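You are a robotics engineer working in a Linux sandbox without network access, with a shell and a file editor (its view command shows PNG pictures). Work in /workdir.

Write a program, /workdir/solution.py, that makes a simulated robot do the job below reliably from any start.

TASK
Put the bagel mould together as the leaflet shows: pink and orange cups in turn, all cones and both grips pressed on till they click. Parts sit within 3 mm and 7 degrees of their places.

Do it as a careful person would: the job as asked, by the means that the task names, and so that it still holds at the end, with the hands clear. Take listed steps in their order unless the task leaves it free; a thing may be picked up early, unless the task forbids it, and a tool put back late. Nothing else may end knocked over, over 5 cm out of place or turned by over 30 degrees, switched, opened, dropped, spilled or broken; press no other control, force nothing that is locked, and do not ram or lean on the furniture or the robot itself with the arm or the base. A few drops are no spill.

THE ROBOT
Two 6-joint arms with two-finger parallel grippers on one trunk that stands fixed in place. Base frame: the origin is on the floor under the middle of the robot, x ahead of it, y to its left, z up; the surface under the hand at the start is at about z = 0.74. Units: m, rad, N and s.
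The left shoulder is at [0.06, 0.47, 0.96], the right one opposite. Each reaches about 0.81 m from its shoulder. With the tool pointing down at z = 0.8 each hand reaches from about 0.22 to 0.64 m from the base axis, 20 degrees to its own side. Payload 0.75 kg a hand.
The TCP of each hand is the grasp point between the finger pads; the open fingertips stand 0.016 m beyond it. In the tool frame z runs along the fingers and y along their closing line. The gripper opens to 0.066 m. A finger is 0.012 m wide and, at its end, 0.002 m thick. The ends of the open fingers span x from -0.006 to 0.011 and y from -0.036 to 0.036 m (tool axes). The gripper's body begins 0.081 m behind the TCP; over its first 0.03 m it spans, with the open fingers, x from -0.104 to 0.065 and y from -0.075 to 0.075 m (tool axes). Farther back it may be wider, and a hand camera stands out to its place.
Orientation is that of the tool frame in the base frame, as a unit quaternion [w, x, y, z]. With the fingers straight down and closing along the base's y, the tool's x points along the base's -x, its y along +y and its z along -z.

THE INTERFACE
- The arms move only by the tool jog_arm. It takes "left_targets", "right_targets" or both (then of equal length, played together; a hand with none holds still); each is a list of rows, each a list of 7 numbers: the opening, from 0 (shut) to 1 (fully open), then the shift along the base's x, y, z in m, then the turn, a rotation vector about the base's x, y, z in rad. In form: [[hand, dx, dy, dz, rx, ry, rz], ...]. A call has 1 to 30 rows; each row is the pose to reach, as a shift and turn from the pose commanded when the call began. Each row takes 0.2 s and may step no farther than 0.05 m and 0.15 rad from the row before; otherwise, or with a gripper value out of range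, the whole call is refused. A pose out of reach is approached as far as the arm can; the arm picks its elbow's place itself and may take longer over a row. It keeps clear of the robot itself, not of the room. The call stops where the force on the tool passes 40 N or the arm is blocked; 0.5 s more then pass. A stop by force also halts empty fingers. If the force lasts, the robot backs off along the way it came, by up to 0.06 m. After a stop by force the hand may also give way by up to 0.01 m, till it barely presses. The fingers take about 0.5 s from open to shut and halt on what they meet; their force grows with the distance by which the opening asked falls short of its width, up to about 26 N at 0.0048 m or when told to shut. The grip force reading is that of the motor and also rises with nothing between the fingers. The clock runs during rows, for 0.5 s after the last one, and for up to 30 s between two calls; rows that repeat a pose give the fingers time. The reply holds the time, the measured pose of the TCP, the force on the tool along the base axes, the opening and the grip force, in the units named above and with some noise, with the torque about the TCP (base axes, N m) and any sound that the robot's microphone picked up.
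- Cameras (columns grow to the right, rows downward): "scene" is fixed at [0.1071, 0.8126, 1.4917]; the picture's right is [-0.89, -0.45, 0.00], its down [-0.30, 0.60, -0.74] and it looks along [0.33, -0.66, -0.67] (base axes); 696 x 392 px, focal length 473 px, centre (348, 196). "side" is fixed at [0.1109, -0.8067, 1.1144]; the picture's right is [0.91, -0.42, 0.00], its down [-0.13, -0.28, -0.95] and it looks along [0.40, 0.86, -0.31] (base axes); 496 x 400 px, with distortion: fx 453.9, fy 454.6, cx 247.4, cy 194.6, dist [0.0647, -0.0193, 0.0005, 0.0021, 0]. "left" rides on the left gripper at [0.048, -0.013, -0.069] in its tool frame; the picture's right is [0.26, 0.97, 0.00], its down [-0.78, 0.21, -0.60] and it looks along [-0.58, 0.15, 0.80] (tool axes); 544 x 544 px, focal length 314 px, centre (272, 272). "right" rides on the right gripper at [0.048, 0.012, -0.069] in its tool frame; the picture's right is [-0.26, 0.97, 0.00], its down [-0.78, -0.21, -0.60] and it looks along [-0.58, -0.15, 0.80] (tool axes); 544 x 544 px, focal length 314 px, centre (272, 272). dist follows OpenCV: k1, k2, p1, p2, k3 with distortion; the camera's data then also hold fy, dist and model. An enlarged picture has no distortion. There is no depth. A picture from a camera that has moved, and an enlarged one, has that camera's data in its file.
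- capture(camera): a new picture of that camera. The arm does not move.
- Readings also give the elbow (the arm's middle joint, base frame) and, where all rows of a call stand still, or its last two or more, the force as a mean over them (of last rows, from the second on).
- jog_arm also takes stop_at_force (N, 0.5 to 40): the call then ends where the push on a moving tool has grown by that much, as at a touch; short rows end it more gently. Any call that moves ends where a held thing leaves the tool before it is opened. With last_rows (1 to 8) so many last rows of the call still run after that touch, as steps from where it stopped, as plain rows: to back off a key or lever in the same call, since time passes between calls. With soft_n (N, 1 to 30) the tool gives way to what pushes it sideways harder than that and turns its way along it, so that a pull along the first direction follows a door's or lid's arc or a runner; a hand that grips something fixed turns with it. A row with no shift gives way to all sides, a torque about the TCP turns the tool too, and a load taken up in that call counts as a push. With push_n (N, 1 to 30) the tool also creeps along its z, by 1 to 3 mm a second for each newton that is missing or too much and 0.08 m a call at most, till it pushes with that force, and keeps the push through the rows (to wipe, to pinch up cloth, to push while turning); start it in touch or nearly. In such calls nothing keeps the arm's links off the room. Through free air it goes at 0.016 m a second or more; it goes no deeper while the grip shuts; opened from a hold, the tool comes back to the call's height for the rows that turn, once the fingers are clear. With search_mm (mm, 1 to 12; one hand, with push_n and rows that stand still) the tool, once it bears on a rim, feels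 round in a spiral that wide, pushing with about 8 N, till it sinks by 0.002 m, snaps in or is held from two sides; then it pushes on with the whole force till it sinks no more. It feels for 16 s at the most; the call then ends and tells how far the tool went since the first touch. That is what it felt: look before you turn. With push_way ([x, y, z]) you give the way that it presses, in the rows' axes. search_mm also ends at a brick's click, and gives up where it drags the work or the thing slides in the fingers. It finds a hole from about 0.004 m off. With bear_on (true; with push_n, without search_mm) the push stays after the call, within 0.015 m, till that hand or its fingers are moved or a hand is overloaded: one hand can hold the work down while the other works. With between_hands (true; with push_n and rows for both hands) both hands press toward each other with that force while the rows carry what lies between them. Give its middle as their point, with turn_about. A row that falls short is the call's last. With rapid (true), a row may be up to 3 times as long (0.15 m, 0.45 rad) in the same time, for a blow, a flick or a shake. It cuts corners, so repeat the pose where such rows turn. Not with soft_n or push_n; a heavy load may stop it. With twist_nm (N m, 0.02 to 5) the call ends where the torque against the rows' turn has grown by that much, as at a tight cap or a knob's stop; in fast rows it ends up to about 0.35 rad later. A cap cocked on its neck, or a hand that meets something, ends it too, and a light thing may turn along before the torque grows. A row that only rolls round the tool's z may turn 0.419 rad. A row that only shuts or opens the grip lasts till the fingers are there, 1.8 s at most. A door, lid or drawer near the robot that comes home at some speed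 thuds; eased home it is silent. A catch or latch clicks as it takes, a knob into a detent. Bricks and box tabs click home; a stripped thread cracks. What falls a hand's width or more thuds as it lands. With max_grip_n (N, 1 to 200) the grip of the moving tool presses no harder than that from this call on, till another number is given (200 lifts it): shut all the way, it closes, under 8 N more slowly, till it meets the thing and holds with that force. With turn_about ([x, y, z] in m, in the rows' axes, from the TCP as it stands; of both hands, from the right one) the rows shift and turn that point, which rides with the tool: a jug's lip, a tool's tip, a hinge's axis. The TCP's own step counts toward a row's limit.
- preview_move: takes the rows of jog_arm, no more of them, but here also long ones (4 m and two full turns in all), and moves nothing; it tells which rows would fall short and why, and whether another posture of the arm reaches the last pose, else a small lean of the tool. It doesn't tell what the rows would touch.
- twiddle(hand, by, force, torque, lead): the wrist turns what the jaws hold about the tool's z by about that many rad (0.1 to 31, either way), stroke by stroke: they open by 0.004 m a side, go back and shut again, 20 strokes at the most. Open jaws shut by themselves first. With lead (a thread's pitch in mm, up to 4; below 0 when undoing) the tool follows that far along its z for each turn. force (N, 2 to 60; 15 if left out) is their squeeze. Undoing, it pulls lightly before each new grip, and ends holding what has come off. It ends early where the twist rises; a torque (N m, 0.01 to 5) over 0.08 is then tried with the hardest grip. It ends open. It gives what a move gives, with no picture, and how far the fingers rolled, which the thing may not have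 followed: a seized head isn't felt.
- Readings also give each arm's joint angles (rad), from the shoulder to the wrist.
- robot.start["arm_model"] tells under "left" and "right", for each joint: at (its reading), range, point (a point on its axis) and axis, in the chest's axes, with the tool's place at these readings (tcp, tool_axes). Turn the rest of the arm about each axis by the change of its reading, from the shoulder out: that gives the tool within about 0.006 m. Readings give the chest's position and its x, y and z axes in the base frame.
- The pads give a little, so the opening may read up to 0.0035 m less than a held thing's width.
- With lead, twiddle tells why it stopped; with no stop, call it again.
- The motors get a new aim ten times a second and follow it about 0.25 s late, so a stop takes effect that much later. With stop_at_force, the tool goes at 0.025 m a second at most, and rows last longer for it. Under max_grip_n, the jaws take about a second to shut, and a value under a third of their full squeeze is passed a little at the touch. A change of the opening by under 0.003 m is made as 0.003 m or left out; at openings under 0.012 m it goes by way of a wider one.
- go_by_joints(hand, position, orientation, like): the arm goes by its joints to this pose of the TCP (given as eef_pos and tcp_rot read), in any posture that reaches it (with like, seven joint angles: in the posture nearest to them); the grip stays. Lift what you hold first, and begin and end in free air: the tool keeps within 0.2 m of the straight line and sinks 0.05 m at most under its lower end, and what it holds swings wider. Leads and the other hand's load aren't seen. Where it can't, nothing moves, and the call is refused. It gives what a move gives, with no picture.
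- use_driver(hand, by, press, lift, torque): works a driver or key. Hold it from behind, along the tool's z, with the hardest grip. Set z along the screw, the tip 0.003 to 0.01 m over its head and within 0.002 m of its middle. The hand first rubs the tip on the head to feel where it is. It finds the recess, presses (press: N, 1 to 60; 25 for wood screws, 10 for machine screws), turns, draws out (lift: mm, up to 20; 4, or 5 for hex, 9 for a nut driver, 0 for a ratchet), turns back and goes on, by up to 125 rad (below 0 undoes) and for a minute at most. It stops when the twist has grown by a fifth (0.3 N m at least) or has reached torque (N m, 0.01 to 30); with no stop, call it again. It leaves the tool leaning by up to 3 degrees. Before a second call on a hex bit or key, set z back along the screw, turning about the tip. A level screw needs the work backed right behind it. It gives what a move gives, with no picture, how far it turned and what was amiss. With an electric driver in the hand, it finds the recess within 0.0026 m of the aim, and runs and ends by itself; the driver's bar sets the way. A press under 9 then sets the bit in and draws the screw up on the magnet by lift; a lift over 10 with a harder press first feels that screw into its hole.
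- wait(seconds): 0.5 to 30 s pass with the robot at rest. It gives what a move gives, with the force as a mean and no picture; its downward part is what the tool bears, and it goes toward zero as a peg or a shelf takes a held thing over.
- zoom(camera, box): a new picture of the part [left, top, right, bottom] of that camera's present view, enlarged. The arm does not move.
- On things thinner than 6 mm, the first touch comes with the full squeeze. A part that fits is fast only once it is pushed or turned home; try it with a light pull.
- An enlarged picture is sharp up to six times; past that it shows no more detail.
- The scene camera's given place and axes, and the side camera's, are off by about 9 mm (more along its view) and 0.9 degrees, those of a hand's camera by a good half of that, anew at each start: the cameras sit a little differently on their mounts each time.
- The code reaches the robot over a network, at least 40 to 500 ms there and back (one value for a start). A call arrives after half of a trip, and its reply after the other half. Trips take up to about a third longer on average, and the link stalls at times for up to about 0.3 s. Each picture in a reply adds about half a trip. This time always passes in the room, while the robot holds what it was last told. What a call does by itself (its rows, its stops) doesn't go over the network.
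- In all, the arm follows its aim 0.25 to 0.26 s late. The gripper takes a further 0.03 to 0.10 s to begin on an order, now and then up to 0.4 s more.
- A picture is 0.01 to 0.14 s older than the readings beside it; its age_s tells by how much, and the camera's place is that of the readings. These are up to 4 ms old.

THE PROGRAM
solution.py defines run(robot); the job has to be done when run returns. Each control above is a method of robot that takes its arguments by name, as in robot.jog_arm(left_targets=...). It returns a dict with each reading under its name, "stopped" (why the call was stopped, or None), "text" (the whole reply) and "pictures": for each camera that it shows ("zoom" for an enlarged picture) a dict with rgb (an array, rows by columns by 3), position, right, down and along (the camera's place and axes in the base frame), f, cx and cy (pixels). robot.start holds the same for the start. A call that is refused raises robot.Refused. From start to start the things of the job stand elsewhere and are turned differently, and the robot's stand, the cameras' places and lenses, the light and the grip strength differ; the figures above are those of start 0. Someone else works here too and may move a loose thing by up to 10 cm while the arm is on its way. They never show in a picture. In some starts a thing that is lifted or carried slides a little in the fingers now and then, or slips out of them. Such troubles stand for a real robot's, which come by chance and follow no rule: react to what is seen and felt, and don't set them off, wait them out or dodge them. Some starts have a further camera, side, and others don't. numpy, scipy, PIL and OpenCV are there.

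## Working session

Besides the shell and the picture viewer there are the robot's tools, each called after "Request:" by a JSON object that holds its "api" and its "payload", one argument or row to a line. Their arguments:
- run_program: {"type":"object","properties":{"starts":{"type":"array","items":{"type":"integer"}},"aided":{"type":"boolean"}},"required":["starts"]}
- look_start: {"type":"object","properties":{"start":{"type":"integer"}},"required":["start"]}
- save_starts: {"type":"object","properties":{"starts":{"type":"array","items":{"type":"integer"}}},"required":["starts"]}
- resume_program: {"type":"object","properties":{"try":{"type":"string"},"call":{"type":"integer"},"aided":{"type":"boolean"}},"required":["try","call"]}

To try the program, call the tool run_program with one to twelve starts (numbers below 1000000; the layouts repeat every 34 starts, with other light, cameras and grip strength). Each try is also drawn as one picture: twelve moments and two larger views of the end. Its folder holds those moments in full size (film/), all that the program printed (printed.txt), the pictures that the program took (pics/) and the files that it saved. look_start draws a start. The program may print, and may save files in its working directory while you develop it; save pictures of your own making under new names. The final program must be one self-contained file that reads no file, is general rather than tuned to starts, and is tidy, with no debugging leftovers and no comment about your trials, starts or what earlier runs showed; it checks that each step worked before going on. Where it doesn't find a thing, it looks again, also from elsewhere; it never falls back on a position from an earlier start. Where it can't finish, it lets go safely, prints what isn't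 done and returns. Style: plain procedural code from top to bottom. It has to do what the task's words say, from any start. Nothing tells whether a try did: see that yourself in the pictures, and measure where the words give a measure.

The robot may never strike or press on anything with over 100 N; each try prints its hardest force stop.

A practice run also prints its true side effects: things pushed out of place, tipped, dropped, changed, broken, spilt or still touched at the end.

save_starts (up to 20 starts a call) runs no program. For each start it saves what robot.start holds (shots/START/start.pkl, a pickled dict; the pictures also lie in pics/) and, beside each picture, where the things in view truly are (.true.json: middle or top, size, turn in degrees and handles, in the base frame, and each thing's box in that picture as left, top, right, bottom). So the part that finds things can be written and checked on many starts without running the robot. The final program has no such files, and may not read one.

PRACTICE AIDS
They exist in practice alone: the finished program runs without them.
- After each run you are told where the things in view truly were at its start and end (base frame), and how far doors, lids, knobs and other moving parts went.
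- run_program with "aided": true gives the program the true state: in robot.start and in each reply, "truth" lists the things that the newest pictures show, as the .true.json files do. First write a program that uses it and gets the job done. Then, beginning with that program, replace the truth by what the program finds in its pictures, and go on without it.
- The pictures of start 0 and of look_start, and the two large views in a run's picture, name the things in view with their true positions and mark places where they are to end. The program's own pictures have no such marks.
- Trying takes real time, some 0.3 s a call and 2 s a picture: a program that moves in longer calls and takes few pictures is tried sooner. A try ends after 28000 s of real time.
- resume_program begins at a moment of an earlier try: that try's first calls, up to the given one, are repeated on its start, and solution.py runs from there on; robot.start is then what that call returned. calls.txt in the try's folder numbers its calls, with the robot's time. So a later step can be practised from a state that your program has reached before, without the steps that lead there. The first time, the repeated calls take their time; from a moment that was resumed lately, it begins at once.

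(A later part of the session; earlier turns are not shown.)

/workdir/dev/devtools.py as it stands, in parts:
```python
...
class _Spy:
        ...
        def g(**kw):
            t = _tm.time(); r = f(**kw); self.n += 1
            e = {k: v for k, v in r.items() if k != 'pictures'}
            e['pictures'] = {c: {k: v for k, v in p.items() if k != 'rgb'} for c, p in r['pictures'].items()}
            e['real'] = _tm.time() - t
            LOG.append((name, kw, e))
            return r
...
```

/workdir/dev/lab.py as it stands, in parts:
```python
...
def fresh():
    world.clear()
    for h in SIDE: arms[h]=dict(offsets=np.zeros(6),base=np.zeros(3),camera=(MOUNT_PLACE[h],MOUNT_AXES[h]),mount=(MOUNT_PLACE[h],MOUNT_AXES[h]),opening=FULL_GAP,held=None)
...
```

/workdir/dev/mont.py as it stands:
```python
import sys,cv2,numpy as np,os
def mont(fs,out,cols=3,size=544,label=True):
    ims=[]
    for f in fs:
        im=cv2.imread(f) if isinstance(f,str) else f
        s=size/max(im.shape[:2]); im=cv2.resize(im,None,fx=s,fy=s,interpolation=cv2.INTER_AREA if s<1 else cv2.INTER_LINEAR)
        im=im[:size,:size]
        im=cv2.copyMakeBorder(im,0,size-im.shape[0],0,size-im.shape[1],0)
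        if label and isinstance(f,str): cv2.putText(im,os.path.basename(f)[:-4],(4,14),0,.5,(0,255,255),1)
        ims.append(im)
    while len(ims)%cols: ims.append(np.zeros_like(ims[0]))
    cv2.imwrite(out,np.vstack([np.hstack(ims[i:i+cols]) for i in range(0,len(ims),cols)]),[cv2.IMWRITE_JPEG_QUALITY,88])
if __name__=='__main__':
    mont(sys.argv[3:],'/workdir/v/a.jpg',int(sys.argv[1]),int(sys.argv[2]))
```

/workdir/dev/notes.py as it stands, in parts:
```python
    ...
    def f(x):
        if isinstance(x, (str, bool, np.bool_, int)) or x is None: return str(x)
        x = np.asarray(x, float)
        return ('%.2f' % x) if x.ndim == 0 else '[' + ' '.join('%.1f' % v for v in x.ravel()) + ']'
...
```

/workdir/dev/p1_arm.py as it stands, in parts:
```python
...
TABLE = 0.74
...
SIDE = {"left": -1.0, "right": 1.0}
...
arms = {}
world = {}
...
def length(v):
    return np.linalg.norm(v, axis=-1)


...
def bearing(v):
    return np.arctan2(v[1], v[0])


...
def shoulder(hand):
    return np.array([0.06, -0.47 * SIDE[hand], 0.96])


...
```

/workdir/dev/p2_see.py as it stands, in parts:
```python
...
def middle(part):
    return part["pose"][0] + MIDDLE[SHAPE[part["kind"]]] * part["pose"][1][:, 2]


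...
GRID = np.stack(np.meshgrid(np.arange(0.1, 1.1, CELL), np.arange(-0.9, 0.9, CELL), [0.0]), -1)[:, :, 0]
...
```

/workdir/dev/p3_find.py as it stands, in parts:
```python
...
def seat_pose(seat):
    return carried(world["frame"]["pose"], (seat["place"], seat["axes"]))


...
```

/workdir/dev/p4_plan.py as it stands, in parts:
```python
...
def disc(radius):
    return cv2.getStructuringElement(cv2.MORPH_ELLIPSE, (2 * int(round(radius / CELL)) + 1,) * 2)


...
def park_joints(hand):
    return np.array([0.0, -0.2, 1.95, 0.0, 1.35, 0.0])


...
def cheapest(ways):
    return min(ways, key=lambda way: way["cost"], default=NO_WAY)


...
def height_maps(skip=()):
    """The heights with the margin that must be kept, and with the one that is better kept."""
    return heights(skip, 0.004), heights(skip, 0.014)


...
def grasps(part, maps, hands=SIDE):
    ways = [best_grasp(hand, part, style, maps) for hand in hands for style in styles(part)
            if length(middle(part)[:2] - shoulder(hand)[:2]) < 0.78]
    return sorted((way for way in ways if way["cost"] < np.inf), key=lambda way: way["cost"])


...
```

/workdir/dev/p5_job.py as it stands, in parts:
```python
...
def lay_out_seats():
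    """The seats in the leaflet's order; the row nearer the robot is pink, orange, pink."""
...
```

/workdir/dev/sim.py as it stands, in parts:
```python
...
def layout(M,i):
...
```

```bash
cd /workdir/dev; cat p5_job.py; cat notes.py subset.py guard.py build.sh
```

```text
# ---------------------------------------------------------------- handling parts

SHUT = {"cup": 0.053, "cone": 0.0, "grip": 0.0}


def lifted(pose, height):
    return pose[0] + height * UP, pose[1]


def hover(hand, pose):
    """Goes to the place above a tool pose and takes a picture there."""
    q = joints_for(hand, *lifted(pose, HOVER), slack=0.12)
    return take_view(hand) if q is not None and travel(hand, q) else None


def rise(hand, height=HOVER):
    pose = tool_pose(hand)
    if not reach(hand, [lifted(pose, height / 3), lifted(pose, height)]):
        drive(hand, [arms[hand]["q"] - [0, height / 0.5, 0, 0, 0, 0]], 0.6)


def still_held(hand):
    arm = arms[hand]
    if arm["held"] is not None and arm["gap"] < 0.004:
        note("lost", arm["gap"])
        arm["held"] = None
    return arm["held"] is not None


def take(grasp):
    """Looks closely at a part and picks it up. False if it is not as expected, or not in the fingers."""
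    hand, part, style = grasp["hand"], grasp["part"], grasp["style"]
    arm, before = arms[hand], dict(part)
    arm["opening"] = style["gap"]
    view = hover(hand, grasp["pose"])
    if view is None:
        return False
    note_parts(view, part)
    if part["view"] != view["number"]:
        note("not seen")
        forget(part)
        return False
    note("seen", (middle(part) - middle(before)) * 1000, part["merit"])
    alike = [dict(other, headings=[heading for heading in other["headings"] if abs(wrap(heading - grasp["heading"])) < 0.2])
             for other in styles(part) if all(other[key] == style[key] for key in ("along", "width", "lean"))]
    maps = height_maps([part])
    fresh = cheapest(best_grasp(hand, part, other, maps) for other in alike)
    if fresh["cost"] == np.inf or part["kind"] != before["kind"] or part["pose"][1][:, 2] @ before["pose"][1][:, 2] < 0.9:
        note("changed")
        return False
    pose = fresh["pose"]
    if not (reach(hand, [lifted(pose, 0.017)]) and settle(hand, *lifted(pose, 0.017), 0.001) and reach(hand, [pose])):
        rise(hand)
        return False
    miss = pose_miss(tool_pose(hand), pose)
    note("down", miss * 1000, link["reply"][hand + "_force"])
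    if -miss[2] < 0.005:
        set_gap(hand, SHUT[SHAPE[part["kind"]]])
    note("gap", arm["gap"] * 1000, link["reply"][hand + "_grasp_force"])
    if -miss[2] >= 0.005 or not -0.007 < arm["gap"] - style["width"] < 0.003:
        set_gap(hand, style["gap"])
        rise(hand)
        part["merit"] = 0.0
        return False
    forget(part)
    slid = miss[:3] @ pose[1] * [1, 0, 1]
    arm["held"], arm["hold"], arm["grasp"] = part, (fresh["hold"][0] + slid, fresh["hold"][1]), fresh
    rise(hand)
    return still_held(hand)


def let_go(hand):
    """Opens the fingers a little and leaves upward. Returns the part, with the pose in which it was left."""
    arm = arms[hand]
    part, arm["held"] = arm["held"], None
    part["pose"] = carried(tool_pose(hand), arm["hold"])
    set_gap(hand, release_gap(arm["grasp"]))
    jog(hand, [np.zeros(6)])
    rise(hand)
    return part


def held_grasp(hand):
    return dict(arms[hand]["grasp"], hold=arms[hand]["hold"])


def put_down(hand, way):
    """Sets the held part on the table as planned, or else on any free place."""
    arm, maps = arms[hand], height_maps()
    part = arm["held"]
    track_hold(take_view(hand))
    for _ in range(3):
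        grasp = held_grasp(hand)
        choices = [table_poses(grasp, spot, stand) for stand in (True, False) for spot in free_spots(part, [hand], tool_pose(hand)[0])]
        if way["spot"] is not None:
            choices.insert(0, table_poses(grasp, way["spot"], True) if way["stand"] and part["kind"] != "grip" else [way["goal"]])
        setting = next((s for s in (best_setting(grasp, poses, maps) for poses in choices) if s["cost"] < np.inf), None)
        view = setting and hover(hand, holding(arm["hold"], setting["pose"]))
        if not still_held(hand):
            return
        if view:
            track_hold(view)
            pose = holding(arm["hold"], setting["pose"])
            if reach(hand, [lifted(pose, 0.008), lifted(pose, -0.001)], 0.4):
                break
            rise(hand)
    note("put", pose_miss(tool_pose(hand), pose) * 1000, link["reply"][hand + "_force"])
    if still_held(hand):
        let_go(hand)
        if way.get("stand") and part["kind"] == "cone":
            part["pose"] = resting("cone", part["pose"][0], np.eye(3))
        world["parts"].append(dict(part, merit=1.0))


def clicked(hand):
    return any(word in arms[hand]["sounds"] for word in ("snap", "click"))


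def sight_seat(view, seat):
    """Measures the seat, and the part in the fingers, in one picture."""
    if seat["kind"] != "cone":
        return track_hold(view) and track_frame(view, seat_pose(seat)[0])
    if not track_hold(view):
        return False
    track_frame(view, seat_pose(seat)[0])
    cup = seat["cup"]["part"]
    others = [part for part in placed_parts() if part is not cup]
    fit = fit_part(view, "cup", cup["pose"], [0.003, 0.003, 0.0015, 0.005, 0.005, 1e-4], 0.005, things_mask(view, others + in_hand(view), 3))
    note("cup", fit["x"] * 1000, fit["share"], fit["sight"])
    if fit["share"] < 0.45:
        return False
    cup["pose"] = fit["pose"]
    seat["place"] = seen_from(world["frame"]["pose"], carried(fit["pose"], (CUP_FLOOR * UP, np.eye(3))))[0]
    return True


def mount(hand, seat):
    """Brings the held part to its seat and, but for a cup, presses it on till it clicks."""
    arm, shape = arms[hand], SHAPE[seat["kind"]]
    setting = best_setting(held_grasp(hand), seat_poses(seat), seat_maps(seat))
    if setting["cost"] == np.inf:
        return False
    spun = world["frame"]["pose"][1].T @ setting["pose"][1]

    def goal(height):
        return lifted(holding(arm["hold"], (seat_pose(seat)[0], world["frame"]["pose"][1] @ spun)), height)

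    for attempt in range(4):
        view = hover(hand, goal(0.0))
        if view is None or not still_held(hand) or not sight_seat(view, seat):
            return False
        if not reach(hand, [goal(0.016)]) or not still_held(hand):
            return False
        sight_seat(take_view(hand), seat)
        if not settle(hand, *goal(0.013), 0.0006, arm["hold"][0]):
            continue
        heard, arm["sounds"] = False, ""
        for height in (0.008, 0.003, 0.0) if shape != "cup" else (0.007, 0.0):
            reach(hand, [goal(height)], 0.3)
            heard |= clicked(hand)
            note("in", height, pose_miss(tool_pose(hand), goal(0.0)) * 1000, link["reply"][hand + "_force"], heard)
            if tool_pose(hand)[0][2] - goal(height)[0][2] > 0.004:
                break
        if tool_pose(hand)[0][2] - goal(0.0)[0][2] < 0.006:
            for _ in range(0 if shape == "cup" else 6):
                if heard or not lean_on(hand, 5.0):
                    heard |= clicked(hand)
                    break
                heard |= clicked(hand)
                note("press", pose_miss(tool_pose(hand), goal(0.0)) * 1000, link["reply"][hand + "_force"], heard)
            take_view(hand)
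            if (heard or shape == "cup") and still_held(hand):
                drive(hand, [arm["q"] - [0, 0.0002, 0, 0, 0, 0]])
                seat["part"] = let_go(hand)
                seat["part"]["pose"] = seat_pose(seat)
                take_view(hand)
                return True
        rise(hand)
    return False


# ---------------------------------------------------------------- the job

def get_ready(robot):
    link["robot"] = robot
    world.update(parts=[], seats=[], frame={"kind": "frame", "pose": (np.array([0.5, 0.0, TABLE + PLATE]), np.eye(3))},
                 room=np.full(GRID.shape[:2], TABLE, np.float32), reserved=np.zeros(GRID.shape[:2], np.uint8))
    for hand in SIDE:
        arms[hand] = {"offsets": np.zeros(6), "base": np.zeros(3), "camera": (MOUNT_PLACE[hand], MOUNT_AXES[hand]),
                      "opening": FULL_GAP, "held": None, "sounds": ""}
    take_readings(robot.start)
    for arm in arms.values():
        arm["aim"] = arm["q"]


def calibrate():
    """Surveys the table, and calibrates both arms against the frame. False if the frame is not found."""
    views, sightings = [], []
    for hand in ("right", "left"):
        views += overviews(hand)
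        note("fingers", calibrate_camera([view for view in views if view["hand"] == hand]))
    for view in views:
        sighted = spot_frame(view)
        if sighted is not None:
            sightings.append((view, sighted))
            world["frame"]["pose"] = level_pose(carried(camera_pose(view), sighted))
    if not sightings:
        return False
    note("calibration", calibrate_arms(sightings))
    map_room(views)
    closer = []
    for hand in ("left", "right"):
        for view in frame_views(hand, 4):
            sighted = sight_frame(view, world["frame"]["pose"], 0.38) or spot_frame(view)
            sightings += [] if sighted is None else [(view, sighted)]
            closer.append(view)
    note("calibration", calibrate_arms(sightings), len(closer), world["frame"]["pose"][0] * 1000)
    map_room(views)
    for view in views + closer:
        note_parts(view)
    return True


def lay_out_seats():
    """The seats in the leaflet's order; the row nearer the robot is pink, orange, pink."""
    axes = world["frame"]["pose"][1]
    holes = sorted(HOLES, key=lambda hole: -(axes @ hole)[0])
    cups = [{"kind": "pink" if ((axes @ (hole * [0, 1, 0]))[0] < 0) == (hole[0] != 0) else "orange", "place": hole - FLANGE * UP,
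             "axes": np.eye(3), "part": None} for hole in holes]
    cones = [{"kind": "cone", "place": cup["place"] + CUP_FLOOR * UP, "axes": np.eye(3), "part": None, "cup": cup} for cup in cups]
    grips = [{"kind": "grip", "place": rib, "axes": about_z(np.pi / 2), "part": None} for rib in RIBS]
    world["seats"] = sorted(cups, key=lambda cup: cup["kind"] != "pink") + cones + grips


def survey():
    """Looks over the whole table again."""
    note("survey")
    for hand in ("right", "left"):
        for view in overviews(hand):
            note_parts(view)


def fill(seat):
    for _ in range(4):
        spare = COUNT[seat["kind"]] - sum(part["kind"] == seat["kind"] for part in placed_parts())
        parts = sorted((part for part in world["parts"] if part["kind"] == seat["kind"]), key=lambda part: -part["merit"])[:spare]
        way = plan_step(seat, parts)
        if way["cost"] == np.inf:
            survey()
            continue
        note("PLAN", seat["kind"], way["hand"], middle(way["part"])[:2] * 1000, way["style"]["lean"], way["style"]["width"] * 1000, way["cost"],
             "to", seat_pose(seat)[0][:2] * 1000 if way["spot"] is None else way["spot"] * 1000)
        if not take(way):
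            continue
        if way["spot"] is None and mount(way["hand"], seat):
            return
        if still_held(way["hand"]):
            put_down(way["hand"], way)


def run(robot):
    get_ready(robot)
    if not calibrate():
        print("Not done: the mould's frame was not found.")
        return
    lay_out_seats()
    for seat in chosen_seats():
        if seat["kind"] != "cone" or seat["cup"]["part"] is not None:
            fill(seat)
    for hand in SIDE:
        cross(hand, park_joints(hand))
    print("Not done:", [seat["kind"] for seat in world["seats"] if seat["part"] is None])
import time as _tt
_NOTES = None
def note(*a):
    global _NOTES
    if _NOTES is None: _NOTES = open('notes.txt', 'w')
    def f(x):
        if isinstance(x, (str, bool, np.bool_, int)) or x is None: return str(x)
        x = np.asarray(x, float)
        return ('%.2f' % x) if x.ndim == 0 else '[' + ' '.join('%.1f' % v for v in x.ravel()) + ']'
    _NOTES.write('%d/%.0fs ' % (len(globals().get('LOG', [])), link.get('reply', {}).get('time_s', 0)) + ' '.join(f(x) for x in a) + '\n'); _NOTES.flush()
def chosen_seats(): return world['seats']
def chosen_seats():
    s = world['seats']; cups = [s[1], s[2], s[5]]
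    return cups + [c for c in s[6:12] if any(c['cup'] is u for u in cups)] + s[12:]
import faulthandler as _fh, sys as _sys
_fh.dump_traceback_later(LIMIT_S, exit=True, file=open('hang.txt', 'w'))
#!/bin/bash
# build.sh LIMIT files...
cd /workdir/dev; L=$1; shift
cat "$@" > ../solution.py; { echo "LIMIT_S=$L"; cat guard.py devtools.py; } >> ../solution.py
```

```bash
cd /workdir/dev; cat sim.py; cat devtools.py; cat lab.py replay.py ev.py util.py
```

```text
# a kinematic stand-in with flat rendering, to run the program's logic offline
import sys,os,pickle,time,importlib.util,numpy as np,cv2
sys.path.insert(0,'/workdir/dev')
from util import things
from scipy.spatial.transform import Rotation
def module():
    spec=importlib.util.spec_from_file_location('sol','/workdir/solution.py'); m=importlib.util.module_from_spec(spec); spec.loader.exec_module(m); return m
KIND={'pink ring cup':'pink','orange ring cup':'orange','centre cone':'cone','end grip':'grip'}
COL={'pink':(200,120,175),'orange':(200,75,30),'cone':(235,230,220),'grip':(45,150,135)}
BAND=np.array([3,21,8,3.4,4,3.5])*1e-3
def sag(q):
    u,f=.306*np.sin(q[1]+.1974),.3*np.sin(q[1]+q[2]); return np.array([0,.063*u+.038*f,.031*f,0,0.001,0])
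def layout(M,i):
    T=things(i); parts=[]; f=[t for t in T if t['name']=='mould frame'][0]
    frame=(np.r_[f['centre'][:2],.756],M.about_z(np.radians(f['yaw'])))
    for t in T:
        k=KIND.get(t['name'])
        if k and not any(p['kind']==k and M.length(M.middle(p)[:2]-t['centre'][:2])<.008 for p in parts):
            R=M.about_z(np.radians(t['yaw'])+(np.pi/2 if k=='grip' else 0))@(M.LYING if k=='cone' else np.eye(3))
            parts.append(dict(kind=k,pose=M.resting(M.SHAPE[k],np.array(t['centre']),R),merit=1.,view=0))
    lf=[t for t in T if t['name']=='leaflet']; lf=lf[0] if lf else dict(centre=[max(.77,f['centre'][0]+.23),f['centre'][1]*.5,0],yaw=-90)
    return frame,parts,(np.r_[lf['centre'][:2],.74],M.about_z(np.radians(lf['yaw'])+np.pi/2))
class Robot:
    class Refused(Exception): pass
    def __init__(s,i,M,slips=0):
        s.M=M; s.rng=np.random.default_rng(i); s.slips=slips
        s.start=pickle.load(open(f'/workdir/shots/{i%34}/start.pkl','rb')); s.r=dict(s.start); s.frame,s.parts,s.leaf=layout(M,i)
        s.q={h:np.delete(s.start[h+'_joint angles'],2) for h in M.SIDE}; s.P={h:M.forward(h,s.q[h]-sag(s.q[h])) for h in M.SIDE}
        s.off={h:s.rng.normal(size=6)*[.01,.005,.005,.03,.03,.03] for h in M.SIDE}; s.gap={h:.066 for h in M.SIDE}; s.held={h:None for h in M.SIDE}; s.n=0; s.t=0; s.sound=''; s.drag=None
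    def tool(s,h): return s.M.forward(h,s.q[h]+s.off[h])
    def reply(s,stop=None):
        s.n+=1; s.t+=.8
        for h in s.q:
            s.r[h+'_joint angles']=list(np.insert(np.round(s.q[h]/.00153)*.00153,2,0)); s.r[h+'_finger_gap']=s.gap[h]
        r=dict(s.r,pictures={},text='',heard=s.sound,time_s=s.t,stopped=stop); s.sound=''; return r
    def seats(s,k):
        M=s.M; P=[h-M.FLANGE*M.UP for h in M.HOLES] if k in('pink','orange') else [h+(M.CUP_FLOOR-M.FLANGE)*M.UP for h in M.HOLES] if k=='cone' else M.RIBS
        return [s.frame[0]+s.frame[1]@p for p in P]
    def drop(s,h):
        M=s.M; p=s.held[h][0]; s.held[h]=None; R=p['pose'][1]; near=[c for c in s.seats(p['kind']) if M.length(c[:2]-p['pose'][0][:2])<.003]
        if R[2,2]>.9:
            R=M.about_z(M.bearing(R[:,0]))
            if near: p['pose']=(near[0],R); p['in']=True; return
            p['pose']=M.resting(M.SHAPE[p['kind']],p['pose'][0],R)
        else: p['pose']=M.resting(M.SHAPE[p['kind']],M.middle(p),M.about_z(M.bearing(R[:,2]))@M.LYING if p['kind']=='cone' else np.eye(3))
    def fingers(s,h,want):
        M=s.M; T=s.tool(h)
        if s.held[h]:
            if want>s.gap[h]: s.drop(h); s.gap[h]=want
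            return
        for p in s.parts:
            pl,ax=M.seen_from(T,p['pose']); P=np.vstack([np.vstack([q,(q+np.roll(q,40,0))/2,(3*q+np.roll(q,40,0))/4]) for q in M.solids(p)])@ax.T+pl-M.TIP
            if p['kind']=='grip': P=np.array([(x,y,z) for x in np.linspace(-.03,.03,31) for y in np.linspace(-.01,.01,5) for z in (0,.005,.01,.014)])@ax.T+pl-M.TIP
            P=P[(abs(P[:,0])<.006)&(P[:,2]<0)&(P[:,2]>-.03)]
            if len(P) and abs(P[:,1]).max()<s.gap[h]/2+.001 and want<np.ptp(P[:,1]):
                pl=pl-[0,(P[:,1].max()+P[:,1].min())/2,0]; s.held[h]=(p,(pl,ax)); s.gap[h]=np.ptp(P[:,1])-.001; p['in']=False; return
        s.gap[h]=want
    def jog_arm(s,left_targets=None,right_targets=None,**k):
        M=s.M
        for h,rows in (('left',left_targets),('right',right_targets)):
            if rows is None: continue
            a=np.vstack([np.zeros(7),rows]); assert 1<=len(rows)<=30
            for u,v in zip(a,a[1:]): assert M.length(u[1:4]-v[1:4])<=.05 and M.length(M.turn_of(M.turn(u[4:])@M.turn(v[4:]).T))<=.15,(u,v)
            for row in a[1:]:
                s.t+=.2; p,R=s.P[h]; p=p+row[1:4]; R=M.turn(row[4:])@R; T0=s.tool(h)
                c=M.inverse(h,p,R); c=c+sag(c); s.q[h]=np.clip(s.q[h],c-BAND,c+BAND); s.fingers(h,row[0]*.066); T=s.tool(h)
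                tip=T[0]+T[1]@M.TIP
                if not s.held[h] and tip[2]<.754:
                    for hole in M.HOLES:
                        c=s.frame[0]+s.frame[1]@hole; d=(tip-c)*[1,1,0]; play=max(.0297-np.hypot(s.gap[h]/2+.002,.005),.001)
                        if M.length((T0[0]+T0[1]@M.TIP-c)[:2])<.03 and M.length(d)>play:
                            d=d*(1-play/M.length(d)); new=(s.frame[0]+d,s.frame[1]); s.frame=new
                            for o in s.parts:
                                if o.get('in'): o['pose']=(o['pose'][0]+d,o['pose'][1])
                if s.held[h]:
                    o,hold=s.held[h]; o['pose']=M.carried(T,hold)
                    if o['kind'] in('cone','grip') and not o.get('fast') and any(M.length(c[:2]-o['pose'][0][:2])<.002 and o['pose'][0][2]<c[2]-.002 for c in s.seats(o['kind'])): s.sound='snap'; o['fast']=True
                    if s.rng.random()<s.slips and o['pose'][0][2]>.77: s.drop(h); s.gap[h]=0; s.P[h]=M.forward(h,s.q[h]-sag(s.q[h])); print('slip'); return s.reply('the held thing left')
            s.P[h]=(p,R)
        return s.reply()
    def wait(s,**k): return s.reply()
    def capture(s,camera):
        M=s.M; h=camera; s.n+=1; s.t+=.4; T=s.tool(h); cam=M.carried(T,(M.MOUNT_PLACE[h],M.MOUNT_AXES[h])); view=dict(f=313.9*2,centre=np.array([543.5,543.5])); im=np.full((1088,1088,3),(225,195,165),np.uint8)
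        def poly(pose,P,col):
            pc=M.seen_from(cam,pose); L=P@pc[1].T+pc[0]
            if (L[:,2]<.005).any():
                A,B=L[L[:,2]>=.005],L[L[:,2]<.005]
                if not len(A): return
                t=((A[:,None,2]-.005)/(A[:,None,2]-B[None,:,2]))[...,None]; L=np.vstack([A,(A[:,None]*(1-t)+B[None]*t).reshape(-1,3)])
            u=(view['centre']+view['f']*L[:,:2]/L[:,2:]).astype(np.float32); ok,c=cv2.intersectConvexConvex(cv2.convexHull(u),np.float32([[-9,-9],[1100,-9],[1100,1100],[-9,1100]]))
            if ok>0: cv2.fillConvexPoly(im,np.round(c*16).astype(np.int32),col,8,4)
        I=(np.zeros(3),np.eye(3)); green=(80,100,85); x0=min(.28,min(M.middle(p)[0] for p in layout0)-.04)
        poly(I,np.array([[x,y,.74] for x in (x0,.95) for y in (-.58,.66)]),green)
        poly(s.leaf,np.array([[x,y,z] for x,z in ((-.096,0),(.096,0),(0,.265)) for y in (-.21,.21)]),(235,235,235))
        poly(s.frame,M.slab(.1336,.0918,.004,0,-.016),(110,115,110)); poly(s.frame,M.slab(.1336,.0918,.004,0),(215,215,215))
        for g in (1,-1): poly(s.frame,np.array([[.13,.041,0],[.13,-.041,0],[.1597,.034,0],[.1597,-.034,0]])*g,(215,215,215))
        for hole in M.HOLES: poly(s.frame,M.lathe((.0293,-.001))+hole,(50,60,52))
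        heldp=[x[0] for x in s.held.values() if x]
        for p in sorted(s.parts,key=lambda p:(any(p is o for o in heldp),p['kind']=='cone' and bool(p.get('in')),-M.length(M.middle(p)-cam[0]))):
            for piece in M.solids(p)[:2 if p.get('in') and p['kind'] in('pink','orange') else 3]: poly(p['pose'],piece,COL[p['kind']])
        for g in (1,-1): poly(T,(np.array([[.005,0,0],[-.005,0,0],[.005,.001,0],[.0096,.0125,-.024],[-.0172,.0033,-.036],[.015,.028,-.06],[-.025,.005,-.06],[.015,.005,-.06]])+M.TIP+[0,s.gap[h]/2,0])*[1,g,1],(40,40,42))
        rgb=cv2.GaussianBlur(cv2.resize(im,(544,544),interpolation=cv2.INTER_AREA),(0,0),.6); R=M.carried(M.forward(h,s.q[h]),(M.MOUNT_PLACE[h],M.MOUNT_AXES[h]))
        cv2.imwrite(f'{s.n:03d}_{h}.jpg',rgb[:,:,::-1])
        return dict(stopped=None,text='',pictures={h:dict(rgb=rgb,position=R[0],right=R[1][:,0],down=R[1][:,1],along=R[1][:,2],f=313.9,cx=272,cy=272)})
if __name__=='__main__':
    for i in sys.argv[1:]:
        d=f'/tmp/mock/{i}'; os.system(f'rm -rf {d}'); os.makedirs(d); os.chdir(d); M=module(); M.calibrate_camera=lambda views:(M.arms[views[0]['hand']].update(mount=(M.MOUNT_PLACE[views[0]['hand']],M.MOUNT_AXES[views[0]['hand']])),1.0)[1]; r=Robot(int(i),M,float(os.environ.get('SLIP',0))); layout0=[dict(p) for p in r.parts]; t=time.time(); M.run(r)
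        print(i,'calls',r.n,'sim',round(r.t),'in',sum(bool(p.get('in')) for p in r.parts),'fast',sum(bool(p.get('fast')) for p in r.parts),'of',len(r.parts))
import pickle as _pk, time as _tm
LOG = []
class _Spy:
    def __init__(self, robot):
        self._r = robot; self.start = robot.start; self.Refused = robot.Refused; self.n = 0
    def __getattr__(self, name):
        f = getattr(self._r, name)
        def g(**kw):
            t = _tm.time(); r = f(**kw); self.n += 1
            e = {k: v for k, v in r.items() if k != 'pictures'}
            e['pictures'] = {c: {k: v for k, v in p.items() if k != 'rgb'} for c, p in r['pictures'].items()}
            e['real'] = _tm.time() - t
            LOG.append((name, kw, e))
            return r
        return g
_run = run
def run(robot):
    _pk.dump({k: v for k, v in robot.start.items() if k != 'pictures'}, open('start.pkl', 'wb'))
    t = _tm.time(); spy = _Spy(robot)
    try:
        _run(spy)
    finally:
        _pk.dump(LOG, open('log.pkl', 'wb'))
        print('real', round(_tm.time() - t), 'in calls', round(sum(e[2]['real'] for e in LOG)), 'calls', len(LOG), 'cpu', round(_tm.process_time()))
# loads the solution's parts and a run's log for offline work
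import sys,os,glob,pickle,json,time
sys.path.insert(0,'/workdir/dev')
for _f in ('p1_arm','p2_see','p3_find','p4_plan','p5_job'):
    if os.path.exists(f'/workdir/dev/{_f}.py'): exec(compile(open(f'/workdir/dev/{_f}.py').read(),_f,'exec'))
from util import load,things
from mont import mont
np.set_printoptions(linewidth=200,suppress=True)
def fresh():
    world.clear()
    for h in SIDE: arms[h]=dict(offsets=np.zeros(6),base=np.zeros(3),camera=(MOUNT_PLACE[h],MOUNT_AXES[h]),mount=(MOUNT_PLACE[h],MOUNT_AXES[h]),opening=FULL_GAP,held=None)
def run_views(folder):
    L=pickle.load(open(f'/workdir/runs/{folder}/log.pkl','rb')); fs=[f for f in sorted(glob.glob(f'/workdir/runs/{folder}/pics/*.png'),key=lambda f:int(os.path.basename(f).split('_')[0])) if not os.path.basename(f).startswith('000')]
    out=[]
    for i,(name,kw,r) in enumerate(L):
        if name in('zoom','capture'):
            f=fs[len(out)]; v=as_view(kw['camera'],load(f)); v.update(file=f,kind=name,call=i); out.append(v)
        else: take_readings(r)
    return out
def draw(view,pose,outline,im=None,col=(0,0,255),k=1):
    im=cv2.resize(view['rgb'][:,:,::-1],None,fx=k,fy=k,interpolation=cv2.INTER_CUBIC) if im is None else im
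    L=silhouette(view,pose,outline) if isinstance(outline,list) else outline
    s,n=line_normals(view,pose,L)
    for u,m in zip((s+.5)*k-.5,n):
        if abs(u).max()<5000: cv2.line(im,tuple(np.round(u*16).astype(int)),tuple(np.round((u+2*m)*16).astype(int)),col,1,cv2.LINE_AA,4)
    return im
from replay import replay
NOTES=[]
def note(*a): NOTES.append(a)
def restore(rp,snap):
    import copy
    a,w=copy.deepcopy(snap['state']); arms.clear(); arms.update(a); world.clear(); world.update(w); world.update(rp['maps'])
    return dict(snap['view'],rgb=cv2.imread(snap['file'])[:,:,::-1].copy(),features={})
# replays a run offline and keeps the program's state at every picture
import sys,os,glob,pickle,copy,numpy as np,cv2
sys.path.insert(0,'/workdir/dev')
from util import load
class Done(BaseException): pass
def replay(name):
    d='/workdir/runs/'+name; cache='/tmp/rp_%s.pkl'%name
    if os.path.exists(cache): return pickle.load(open(cache,'rb'))
    src=open(d+'/solution.py').read().split('LIMIT_S=')[0]; G={}; exec(compile(src,'sol','exec'),G); G['note']=lambda *a:None
    L=pickle.load(open(d+'/log.pkl','rb')); fs=[f for f in sorted(glob.glob(d+'/pics/*.png'),key=lambda f:int(os.path.basename(f).split('_')[0])) if not os.path.basename(f).startswith('000')]
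    snaps=[]; st=dict(i=0,p=0)
    class R:
        class Refused(Exception): pass
        start=pickle.load(open(d+'/start.pkl','rb'))
        def __getattr__(s,name):
            def g(**kw):
                if st['i']>=len(L) or L[st['i']][0]!=name: raise Done
                r=dict(L[st['i']][2]); st['i']+=1
                if name in('capture','zoom'):
                    c=list(r['pictures'])[0]; r['pictures']={c:dict(r['pictures'][c],rgb=cv2.imread(fs[st['p']])[:,:,::-1].copy())}; st['p']+=1
                return r
            return g
    tv=G['take_view']
    def take_view(*a,**k):
        v=tv(*a,**k); w={k:x for k,x in G['world'].items() if k not in('table','room','reserved')}
        snaps.append(dict(call=st['i'],file=fs[st['p']-1],view={k:x for k,x in v.items() if k not in('rgb','features')},state=copy.deepcopy((G['arms'],w)),by=[sys._getframe(i).f_code.co_name for i in (1,2)])); return v
    G['take_view']=take_view
    try: G['run'](R())
    except Done: print('diverged at',st['i'],'of',len(L))
    out=dict(snaps=snaps,maps={k:G['world'].get(k) for k in('table','room','reserved')}); pickle.dump(out,open(cache,'wb')); return out
if __name__=='__main__':
    for n in sys.argv[1:]: replay(n)
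import pickle,glob,sys
for d in sorted(glob.glob('/workdir/runs/%s*'%sys.argv[1])):
    L=pickle.load(open(d+'/log.pkl','rb'))
    print(d.split('/')[-1],[(i+1,r.get('heard') or str(r['stopped'])[:70]) for i,(n,kw,r) in enumerate(L) if r.get('heard') or r.get('stopped')])
import sys,json,pickle,glob,os
sys.path.insert(0,'/workdir/dev')
from kin import *
def load(f):
    f=f[:-4] if f.endswith('.png') else f
    j=json.load(open(f+'.json'))
    p={k:(np.array(v) if isinstance(v,list) else v) for k,v in j.items()}
    p['rgb']=cv2.imread(f+'.png')[:,:,::-1].copy()
    return p
def project(pic, P):
    d = np.asarray(P) - pic['position']
    z = d @ pic['along']
    return np.stack([pic['cx'] + pic['f'] * (d @ pic['right']) / z, pic['cy'] + pic['f'] * (d @ pic['down']) / z], -1)
def things(i):
    T=[]
    for f in glob.glob(f'/workdir/shots/{i%34}/pics/*.true.json'):
        for t in json.load(open(f))['things']:
            if not any(u['name']==t['name'] and u['centre']==t['centre'] for u in T): T.append(t)
    return T
def cam_R(pic):
    M=np.array([pic['right'],pic['down'],pic['along']]).T
    u,_,v=np.linalg.svd(M); return u@v

def sub(f,*pairs):
    s=open(f).read()
    for a,b in zip(pairs[::2],pairs[1::2]):
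        assert s.count(a)==1,(f,a,s.count(a)); s=s.replace(a,b)
    open(f,'w').write(s)
```

```bash
cd /workdir; ls runs | tail -12; cat runs/010_start27/notes.txt | cut -c1-150 | head -150
```

```text
008_start3
009_start12
009_start18
009_start27
009_start3
009_start30
009_start6
010_start12
010_start18
010_start27
010_start30
010_start6
11/29s fingers 0.89
23/62s fingers 0.76
23/62s calibration [0.8 0.4 0.3]
44/110s calibration [2.5 2.9 3.8 0.6 0.5 1.1 0.4 0.7 0.9 1.3 0.6] 8 [519.6 -57.1 756.0]
44/110s PLAN pink left [400.6 419.2] 0.25 58.00 0.13 to [480.2 27.7]
48/125s seen [-0.9 -1.4 -0.7] 0.88
49/126s settle [-0.7 0.4 -1.7 -0.2 1.3 5.3]
50/128s down [0.0 -0.6 1.3 -0.8 0.7 5.1] [0.9 0.1 1.0]
51/129s gap 53.60 1.90
55/137s hold [-1.4 -0.1 0.9 0.8 -9.5 -0.8] 0.88 0.80
55/137s frame [-0.5 0.5 -1.4 -2.2 2.1 -2.7] 0.80 78.96
57/139s hold [0.0 -0.0 0.2 -0.5 -3.9 0.5] 0.89 0.80
57/139s frame [-0.1 -0.1 -1.5 -1.0 3.7 0.4] 0.80 68.02
57/139s settle [-1.5 1.0 -5.1 3.0 2.7 -4.9]
58/140s settle [0.0 0.2 -0.6 -3.1 -1.6 0.1]
59/142s in 0.01 [0.8 -0.2 -8.4 -1.2 -1.0 2.2] [1.3 -1.0 1.2] False
60/143s in 0.00 [1.3 0.2 0.7 0.3 -4.3 2.8] [-2.7 3.4 1.9] False
66/148s PLAN pink right [332.7 51.3] 0.25 58.00 0.12 to [474.5 -138.9]
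71/163s not seen
71/163s PLAN pink right [383.9 101.0] 0.62 58.00 0.23 to [474.5 -138.9]
73/166s seen [1.3 0.4 0.4] 0.88
74/168s settle [-0.8 -0.7 -0.2 2.3 7.0 -2.0]
75/170s settle [0.5 -0.5 0.7 3.7 -0.3 -1.9]
76/171s down [-0.4 0.3 -2.1 -1.7 2.4 -2.6] [-0.1 1.7 1.4]
77/172s gap 53.60 1.70
80/177s hold [-1.9 0.1 0.5 1.0 -9.1 0.9] 0.87 0.80
80/177s frame [0.2 -1.3 -1.5 1.8 0.3 4.5] 0.85 137.46
82/179s hold [0.0 0.0 0.0 1.3 -9.4 0.9] 0.90 0.80
82/179s frame [-0.0 0.4 -1.9 2.9 -1.2 1.5] 0.88 103.38
82/179s settle [-0.0 0.4 -7.3 -9.0 -8.1 6.7]
83/180s settle [-0.7 0.7 -0.2 -5.9 -4.9 3.6]
84/181s settle [-0.1 -1.3 -0.9 -4.2 -0.2 -3.5]
85/182s settle [0.4 0.1 0.7 -0.8 -6.4 -2.7]
86/183s in 0.01 [-0.6 0.4 -7.4 -3.6 0.7 3.0] [-0.4 -1.0 1.2] False
87/184s in 0.00 [-0.5 0.9 -0.9 -1.9 1.2 2.4] [-1.5 -1.5 1.8] False
93/190s PLAN orange left [346.0 199.7] 0.62 58.00 0.38 to [476.8 -56.2]
97/200s seen [-2.9 0.2 -0.6] 0.87
98/202s settle [-1.0 0.4 -1.6 -1.2 4.5 2.3]
99/203s settle [-0.5 0.1 -1.2 -2.2 3.7 1.9]
100/204s down [0.3 -0.2 0.6 -4.3 0.7 -2.4] [-1.4 -0.2 1.0]
101/206s gap 53.20 2.50
105/212s hold [-1.3 -0.1 1.5 -0.1 -5.5 3.4] 0.82 0.80
105/212s frame [0.9 -0.1 -0.9 -2.7 1.8 -5.2] 0.92 108.01
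107/214s hold [0.0 -0.0 -0.0 -0.1 -4.3 3.7] 0.83 0.80
107/214s frame [-0.1 -0.2 -0.8 -2.9 0.7 0.5] 0.91 76.63
107/214s settle [-0.3 3.0 -6.5 -1.4 -0.1 3.5]
108/215s settle [0.1 0.6 -0.6 -6.3 -3.7 7.7]
109/217s settle [-0.6 -1.4 -0.5 -10.1 -6.8 1.7]
110/218s settle [-0.8 -0.3 0.1 -4.5 -4.8 3.0]
112/221s in 0.01 [-1.1 0.3 -9.6 -2.2 1.1 -0.8] [0.7 -1.2 0.3] False
113/222s in 0.00 [0.8 0.4 0.7 2.6 2.3 -1.0] [-0.3 0.4 3.0] False
119/227s PLAN cone right [354.7 -257.8] -0.85 13.50 1.93 to [300.0 -40.0 0.0]
122/237s seen [0.8 2.2 -0.7] 0.79
123/239s settle [0.8 1.5 0.8 2.9 -3.7 -1.2]
124/240s settle [0.7 1.3 -0.1 4.7 0.3 -0.8]
125/241s settle [0.1 0.7 -0.4 -1.8 5.7 1.8]
126/243s down [0.6 1.9 1.7 9.7 -9.2 -3.5] [-1.4 -2.7 2.7]
127/244s gap 12.80 32.60
129/246s hold [-0.2 0.2 1.2 -2.9 7.8 -3.2] 0.89 0.41
131/251s hold [0.4 -0.0 -0.4 -2.8 -3.7 -3.0] 0.89 0.41
132/253s put [-1.5 -0.1 -0.8 -2.1 4.8 -2.4] [-5.3 -5.4 2.2]
135/256s PLAN cone left [303.8 -40.4] 0.25 13.50 0.16 to [480.1 27.0]
139/267s seen [3.1 2.5 0.3] 0.65
140/269s settle [-0.5 0.8 -0.4 -5.7 1.4 4.8]
141/270s down [0.4 0.8 -0.5 1.2 -0.7 2.7] [-0.4 1.6 2.0]
142/271s gap 12.40 33.20
145/276s hold [0.1 0.1 -0.7 -2.0 1.3 -0.5] 0.75 0.57
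145/276s frame [-0.5 1.1 -1.2 -2.7 2.2 -3.4] 0.88 71.37
145/276s cup [-0.4 -1.0 0.5 0.2 0.1 0.0] 0.98 0.68
147/277s hold [-0.1 0.0 0.2 -3.2 -3.8 -0.8] 0.88 0.57
147/277s frame [-0.1 -0.1 -1.6 -1.8 2.2 -0.3] 0.91 50.80
147/277s cup [0.1 0.0 0.1 0.0 -0.0 0.0] 0.98 0.68
147/277s settle [1.2 0.5 -3.2 -0.9 -7.1 3.6]
148/279s settle [-0.1 2.0 -2.0 1.3 -5.2 3.6]
149/280s settle [-0.7 1.4 -1.2 -0.2 -3.3 -1.9]
150/281s settle [-2.1 0.7 -1.1 0.2 -0.7 -2.8]
152/284s in 0.01 [-1.5 1.1 -9.9 4.7 5.8 -2.2] [2.6 -2.9 5.3] False
153/285s in 0.00 [-2.5 1.3 -8.7 8.6 8.9 8.8] [-1.0 2.6 7.5] False
156/288s hold [-1.5 -0.2 2.2 2.0 -26.5 0.6] 0.70 0.56
156/288s frame [0.0 -0.1 -1.3 -2.2 2.2 0.1] 0.88 72.96
156/288s cup [-0.5 1.1 -0.1 0.1 0.2 0.0] 0.96 0.70
158/290s hold [-0.3 -0.0 0.3 1.7 -7.2 0.5] 0.92 0.56
158/290s frame [-0.1 0.1 -1.7 -2.1 2.4 -0.3] 0.91 58.96
158/290s cup [0.1 -0.1 0.1 0.0 0.0 -0.0] 0.98 0.66
158/290s settle [-0.6 1.0 -5.2 -3.9 -3.4 5.2]
159/292s settle [0.9 0.5 -1.3 -2.6 -8.3 -0.3]
160/293s settle [0.4 0.5 0.5 -2.7 -5.3 2.1]
161/294s settle [1.1 -0.4 1.3 -4.2 -8.1 -4.1]
163/296s in 0.01 [0.6 -0.9 -7.2 -1.8 -0.4 1.2] [0.9 -2.3 0.3] False
164/298s in 0.00 [-0.0 0.4 -4.1 0.8 -1.5 -1.1] [-5.6 6.4 0.2] False
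165/299s in 0.00 [-0.8 0.7 -0.7 6.2 6.2 1.8] [1.0 -2.7 4.6] False
166/300s press [-1.0 0.5 -0.8 6.1 7.3 -1.2] [-0.3 -0.9 9.3] False
167/301s press [-0.5 0.4 -0.6 5.7 4.8 -2.4] [0.4 -0.1 12.3] False
168/303s press [-0.8 0.5 -0.8 3.2 3.3 -3.7] [-1.2 0.7 14.4] False
169/304s press [-0.2 -0.3 1.1 0.1 0.8 -3.7] [5.0 -6.5 20.3] True
175/309s PLAN cone right [490.5 -303.5] 0.70 13.50 1.15 to [520.0 -280.0 0.0]
179/322s seen [-1.8 -4.6 -1.0] 0.81
180/324s settle [-0.5 0.7 -0.4 0.7 -1.5 3.1]
181/325s down [0.1 0.3 -0.9 -1.9 -0.8 6.7] [-3.6 0.3 2.0]
182/326s gap 12.40 33.50
184/328s hold [-0.5 -0.0 -0.2 3.2 2.8 -4.4] 0.80 0.69
186/333s hold [-0.1 0.1 0.0 3.0 3.5 -4.2] 0.81 0.69
187/335s put [-0.8 -0.3 -0.5 1.2 6.6 2.3] [-3.4 -3.9 1.5]
190/339s PLAN cone right [519.7 -277.6] 0.25 13.50 0.09 to [476.7 -55.4]
192/342s seen [-0.3 1.1 0.1] 0.88
193/344s settle [1.1 0.8 -0.2 2.0 0.2 0.8]
194/346s settle [0.5 -0.1 0.4 -2.2 2.3 2.6]
195/347s down [2.0 0.2 1.5 0.3 -8.0 0.7] [-3.0 -1.5 0.4]
196/348s gap 12.40 33.10
199/352s hold [-1.1 0.2 0.4 -0.1 -3.9 -0.0] 0.97 0.54
199/352s frame [0.4 -0.3 -1.1 1.6 0.8 6.4] 0.88 63.39
199/352s cup [-0.4 -0.7 0.3 -0.0 0.1 0.0] 0.99 0.69
201/354s hold [-0.3 0.0 0.2 1.2 0.2 0.3] 0.99 0.54
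201/354s frame [-0.1 -0.1 -1.1 0.7 0.3 0.9] 0.89 44.38
201/354s cup [0.0 0.2 -0.1 0.3 0.2 0.0] 0.98 0.65
201/354s settle [-0.5 0.6 -1.3 5.3 -5.9 8.7]
202/355s settle [-1.0 0.2 -0.6 4.5 -3.2 4.2]
203/357s settle [-2.0 -0.9 -1.9 2.0 1.2 -4.1]
204/358s settle [-1.7 -0.6 -0.7 2.5 -2.3 4.7]
206/360s in 0.01 [-2.0 -1.6 -12.4 -3.0 1.7 0.9] [1.2 0.5 1.9] False
209/364s hold [0.3 -0.0 -0.2 0.2 1.0 0.0] 0.98 0.54
209/364s frame [0.3 0.4 -0.3 0.5 -1.3 0.0] 0.81 63.06
209/364s cup [-0.3 -0.2 -0.6 -0.0 0.0 -0.0] 0.99 0.66
211/366s hold [-0.3 0.0 0.2 0.9 -0.4 0.2] 0.98 0.54
211/366s frame [-0.2 -0.3 -1.0 1.0 0.2 0.2] 0.90 45.95
211/366s cup [0.3 0.1 0.6 0.2 0.1 0.0] 0.98 0.64
211/366s settle [-2.1 -0.1 -3.6 -0.7 5.8 0.8]
212/367s settle [0.1 1.8 0.7 6.4 -2.9 2.5]
213/368s settle [0.1 1.3 0.2 5.0 -4.2 3.1]
214/370s settle [0.1 1.3 0.2 5.0 -4.2 3.1]
216/372s in 0.01 [-0.7 0.9 -8.1 0.9 0.7 9.4] [-1.6 -0.6 1.4] False
217/373s in 0.00 [-0.1 0.9 -4.8 2.1 -0.7 0.4] [-3.1 -2.4 1.9] False
218/374s in 0.00 [-0.7 0.1 -4.0 -2.0 2.5 0.3] [-4.3 -5.4 7.1] False
219/375s press [-1.0 -0.7 -3.6 -4.6 3.9 -4.9] [-3.6 -3.7 10.4] False
220/377s press [-0.9 -0.4 -3.0 -4.0 4.1 -3.2] [-0.3 0.0 15.7] False
221/378s press [-0.6 -0.2 -1.9 -2.6 2.6 -3.2] [-3.1 -2.9 16.7] True
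227/383s PLAN cone right [271.1 -249.6] 0.70 13.50 1.09 to [540.0 -320.0 0.0]
230/392s seen [-2.8 0.1 0.6] 0.83
231/394s settle [1.1 0.6 0.2 -0.4 -2.2 -3.2]
232/396s settle [1.1 0.6 0.2 -0.4 -2.2 -3.2]
233/397s settle [0.3 -0.6 -0.0 -3.8 0.0 -3.2]
234/398s down [0.9 1.4 0.5 1.8 -0.0 -4.6] [-2.2 -3.3 2.1]
235/399s gap 12.80 33.00
237/401s hold [-0.1 0.0 1.4 2.4 2.6 -3.2] 0.87 0.69
239/406s hold [0.0 0.1 -0.9 2.3 3.6 -3.2] 0.78 0.66
240/408s put [-2.2 -1.4 -1.9 -5.0 6.9 -6.9] [-4.8 -1.0 1.4]
243/412s PLAN cone right [542.4 -321.0] 0.25 13.50 0.09 to [474.9 -139.4]
245/416s seen [0.1 0.5 -0.1] 0.87
246/418s settle [0.6 -0.5 -0.9 2.2 -1.0 -5.4]
247/419s down [-0.7 -1.0 -0.2 -0.6 4.1 -1.2] [1.5 0.7 2.3]
```

View /workdir/start0/pics/000_scene.png

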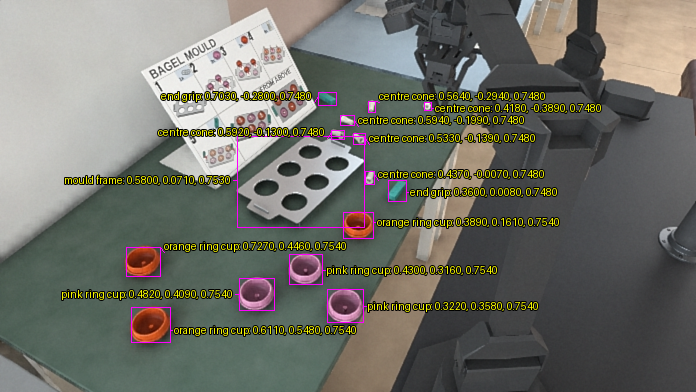

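```bash
cd /workdir/dev; cat > feas.py <<'EOF'
exec(open('/workdir/dev/lab.py').read())
import sim,types
M=types.SimpleNamespace(**globals())
def setup(i):
    fresh(); frame,parts,leaf=sim.layout(M,i)
    for h in SIDE: arms[h].update(q=park_joints(h),gap=.066,base=np.array([0,0,.003]),sounds='')
    table=np.zeros(GRID.shape[:2],np.uint8); x0=min(.28,min(middle(p)[0] for p in parts)-.04)
    table[(GRID[...,0]>x0)&(GRID[...,0]<.95)&(GRID[...,1]>-.58)&(GRID[...,1]<.66)]=1
    loc=(GRID-np.r_[leaf[0][:2],0])@leaf[1]; room=np.where(abs(loc[...,1])<.21,TABLE+np.clip((loc[...,0]+.096)*3,0,.3)*(loc[...,0]<.2),TABLE).astype(np.float32)
    world.update(frame=dict(kind='frame',pose=frame),parts=parts,seats=[],table=table,room=cv2.dilate(room,disc(.012)),reserved=np.zeros_like(table),leaf=leaf)
    lay_out_seats()
def seat_cost(seat):
    part=dict(kind=seat['kind'],pose=seat_pose(seat)); maps=height_maps(world['parts'])
    return cheapest(g for g in grasps(part,maps) if g['style']['lean']<.7)
if __name__=='__main__':
  for i in range(34):
    setup(i); f=world['frame']['pose']
    sc=[seat_cost(s) for s in world['seats']]
    far=lambda p:min(length(p[:2]-shoulder(h)[:2]) for h in SIDE)
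    print(i,'frame',np.round(f[0][:2]*1000),round(np.degrees(bearing(f[1][:,0]))),'leaf x',round(world['leaf'][0][0]*1000),'seats:',' '.join('%s%d:%.1f'%(s['kind'][0],far(seat_pose(s)[0])*1000,c['cost']) for s,c in zip(world['seats'],sc) if c['cost']>1.2),
      '| parts:',' '.join('%s(%d,%d)r%d:%.1f'%(p['kind'],*(middle(p)[:2]*1000),far(middle(p))*1000,c) for p in world['parts'] for c in [cheapest(grasps(p,height_maps([p])))['cost']] if c>2.5), '' if len(world['parts'])==14 else 'N=%d'%len(world['parts']))
EOF
timeout 550 python3 feas.py
```

```text
0 frame [580.  71.] -98 leaf x 810 seats: o711:inf c711:inf | parts: grip(703,-280)r670:inf 
1 frame [481. -13.] -87 leaf x 770 seats:  | parts:  
2 frame [545.  62.] 91 leaf x 775 seats:  | parts: grip(685,-172)r692:inf 
3 frame [481.  82.] 178 leaf x 776 seats: g691:inf | parts:  
4 frame [415.  55.] 98 leaf x 770 seats:  | parts: cone(555,-67)r638:2.5 
5 frame [515. -36.] 101 leaf x 770 seats:  | parts:  
6 frame [495. -69.] -90 leaf x 770 seats:  | parts:  
7 frame [529.  92.] -91 leaf x 789 seats:  | parts: grip(666,-300)r629:4.6 
8 frame [518.  38.] -87 leaf x 770 seats:  | parts:  
9 frame [560.  15.] 94 leaf x 790 seats: p705:inf c705:inf | parts:  
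10 frame [585. -50.] -92 leaf x 815 seats: p704:inf o718:inf c718:inf c704:2.1 | parts: cone(706,-393)r650:2.6 
11 frame [ 558. -106.] -84 leaf x 788 seats: o696:1.3 | parts:  
12 frame [476.  68.] 93 leaf x 770 seats:  | parts:  
13 frame [502.  -3.] 100 leaf x 770 seats:  | parts: cone(696,-200)r690:inf 
14 frame [603. 147.] 97 leaf x 833 seats: o717:inf c717:inf g731:inf | parts: cone(672,-190)r673:inf 
15 frame [483. 129.] 93 leaf x 763 seats:  | parts: cone(549,-102)r611:2.8 cone(593,-161)r616:2.7 
16 frame [504.  65.] 93 leaf x 770 seats:  | parts:  
17 frame [506. -78.] -90 leaf x 804 seats:  | parts: cone(667,-221)r656:2.6 
18 frame [501. -12.] 118 leaf x 770 seats:  | parts: cone(705,-160)r715:inf 
19 frame [495. -70.] -90 leaf x 787 seats:  | parts:  
20 frame [463. -67.] 89 leaf x 770 seats:  | parts:  
21 frame [540.  10.] -88 leaf x 770 seats:  | parts: cone(702,-180)r704:inf 
22 frame [531.  11.] 83 leaf x 770 seats:  | parts:  
23 frame [555.  45.] 90 leaf x 785 seats:  | parts:  
24 frame [507. -18.] -86 leaf x 770 seats:  | parts: cone(643,-59)r713:inf 
25 frame [ 513. -122.] -88 leaf x 770 seats:  | parts: cone(673,-294)r637:inf 
26 frame [ 530. -116.] 94 leaf x 770 seats:  | parts: cone(683,-217)r672:inf 
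27 frame [521. -57.] -92 leaf x 770 seats:  | parts:  
28 frame [514. -17.] -179 leaf x 770 seats: p696:1.4 c696:1.2 g754:inf | parts: cone(647,-147)r669:inf 
29 frame [571.  61.] -88 leaf x 801 seats: o714:inf c714:inf | parts:  
30 frame [461.   5.] 156 leaf x 770 seats:  | parts:  
31 frame [501. -43.] 76 leaf x 770 seats:  | parts: cone(691,-135)r714:inf 
32 frame [411.  33.] -178 leaf x 770 seats: g659:6.1 | parts:  
33 frame [495.  30.] -90 leaf x 770 seats:  | parts: cone(634,53)r709:inf 
```

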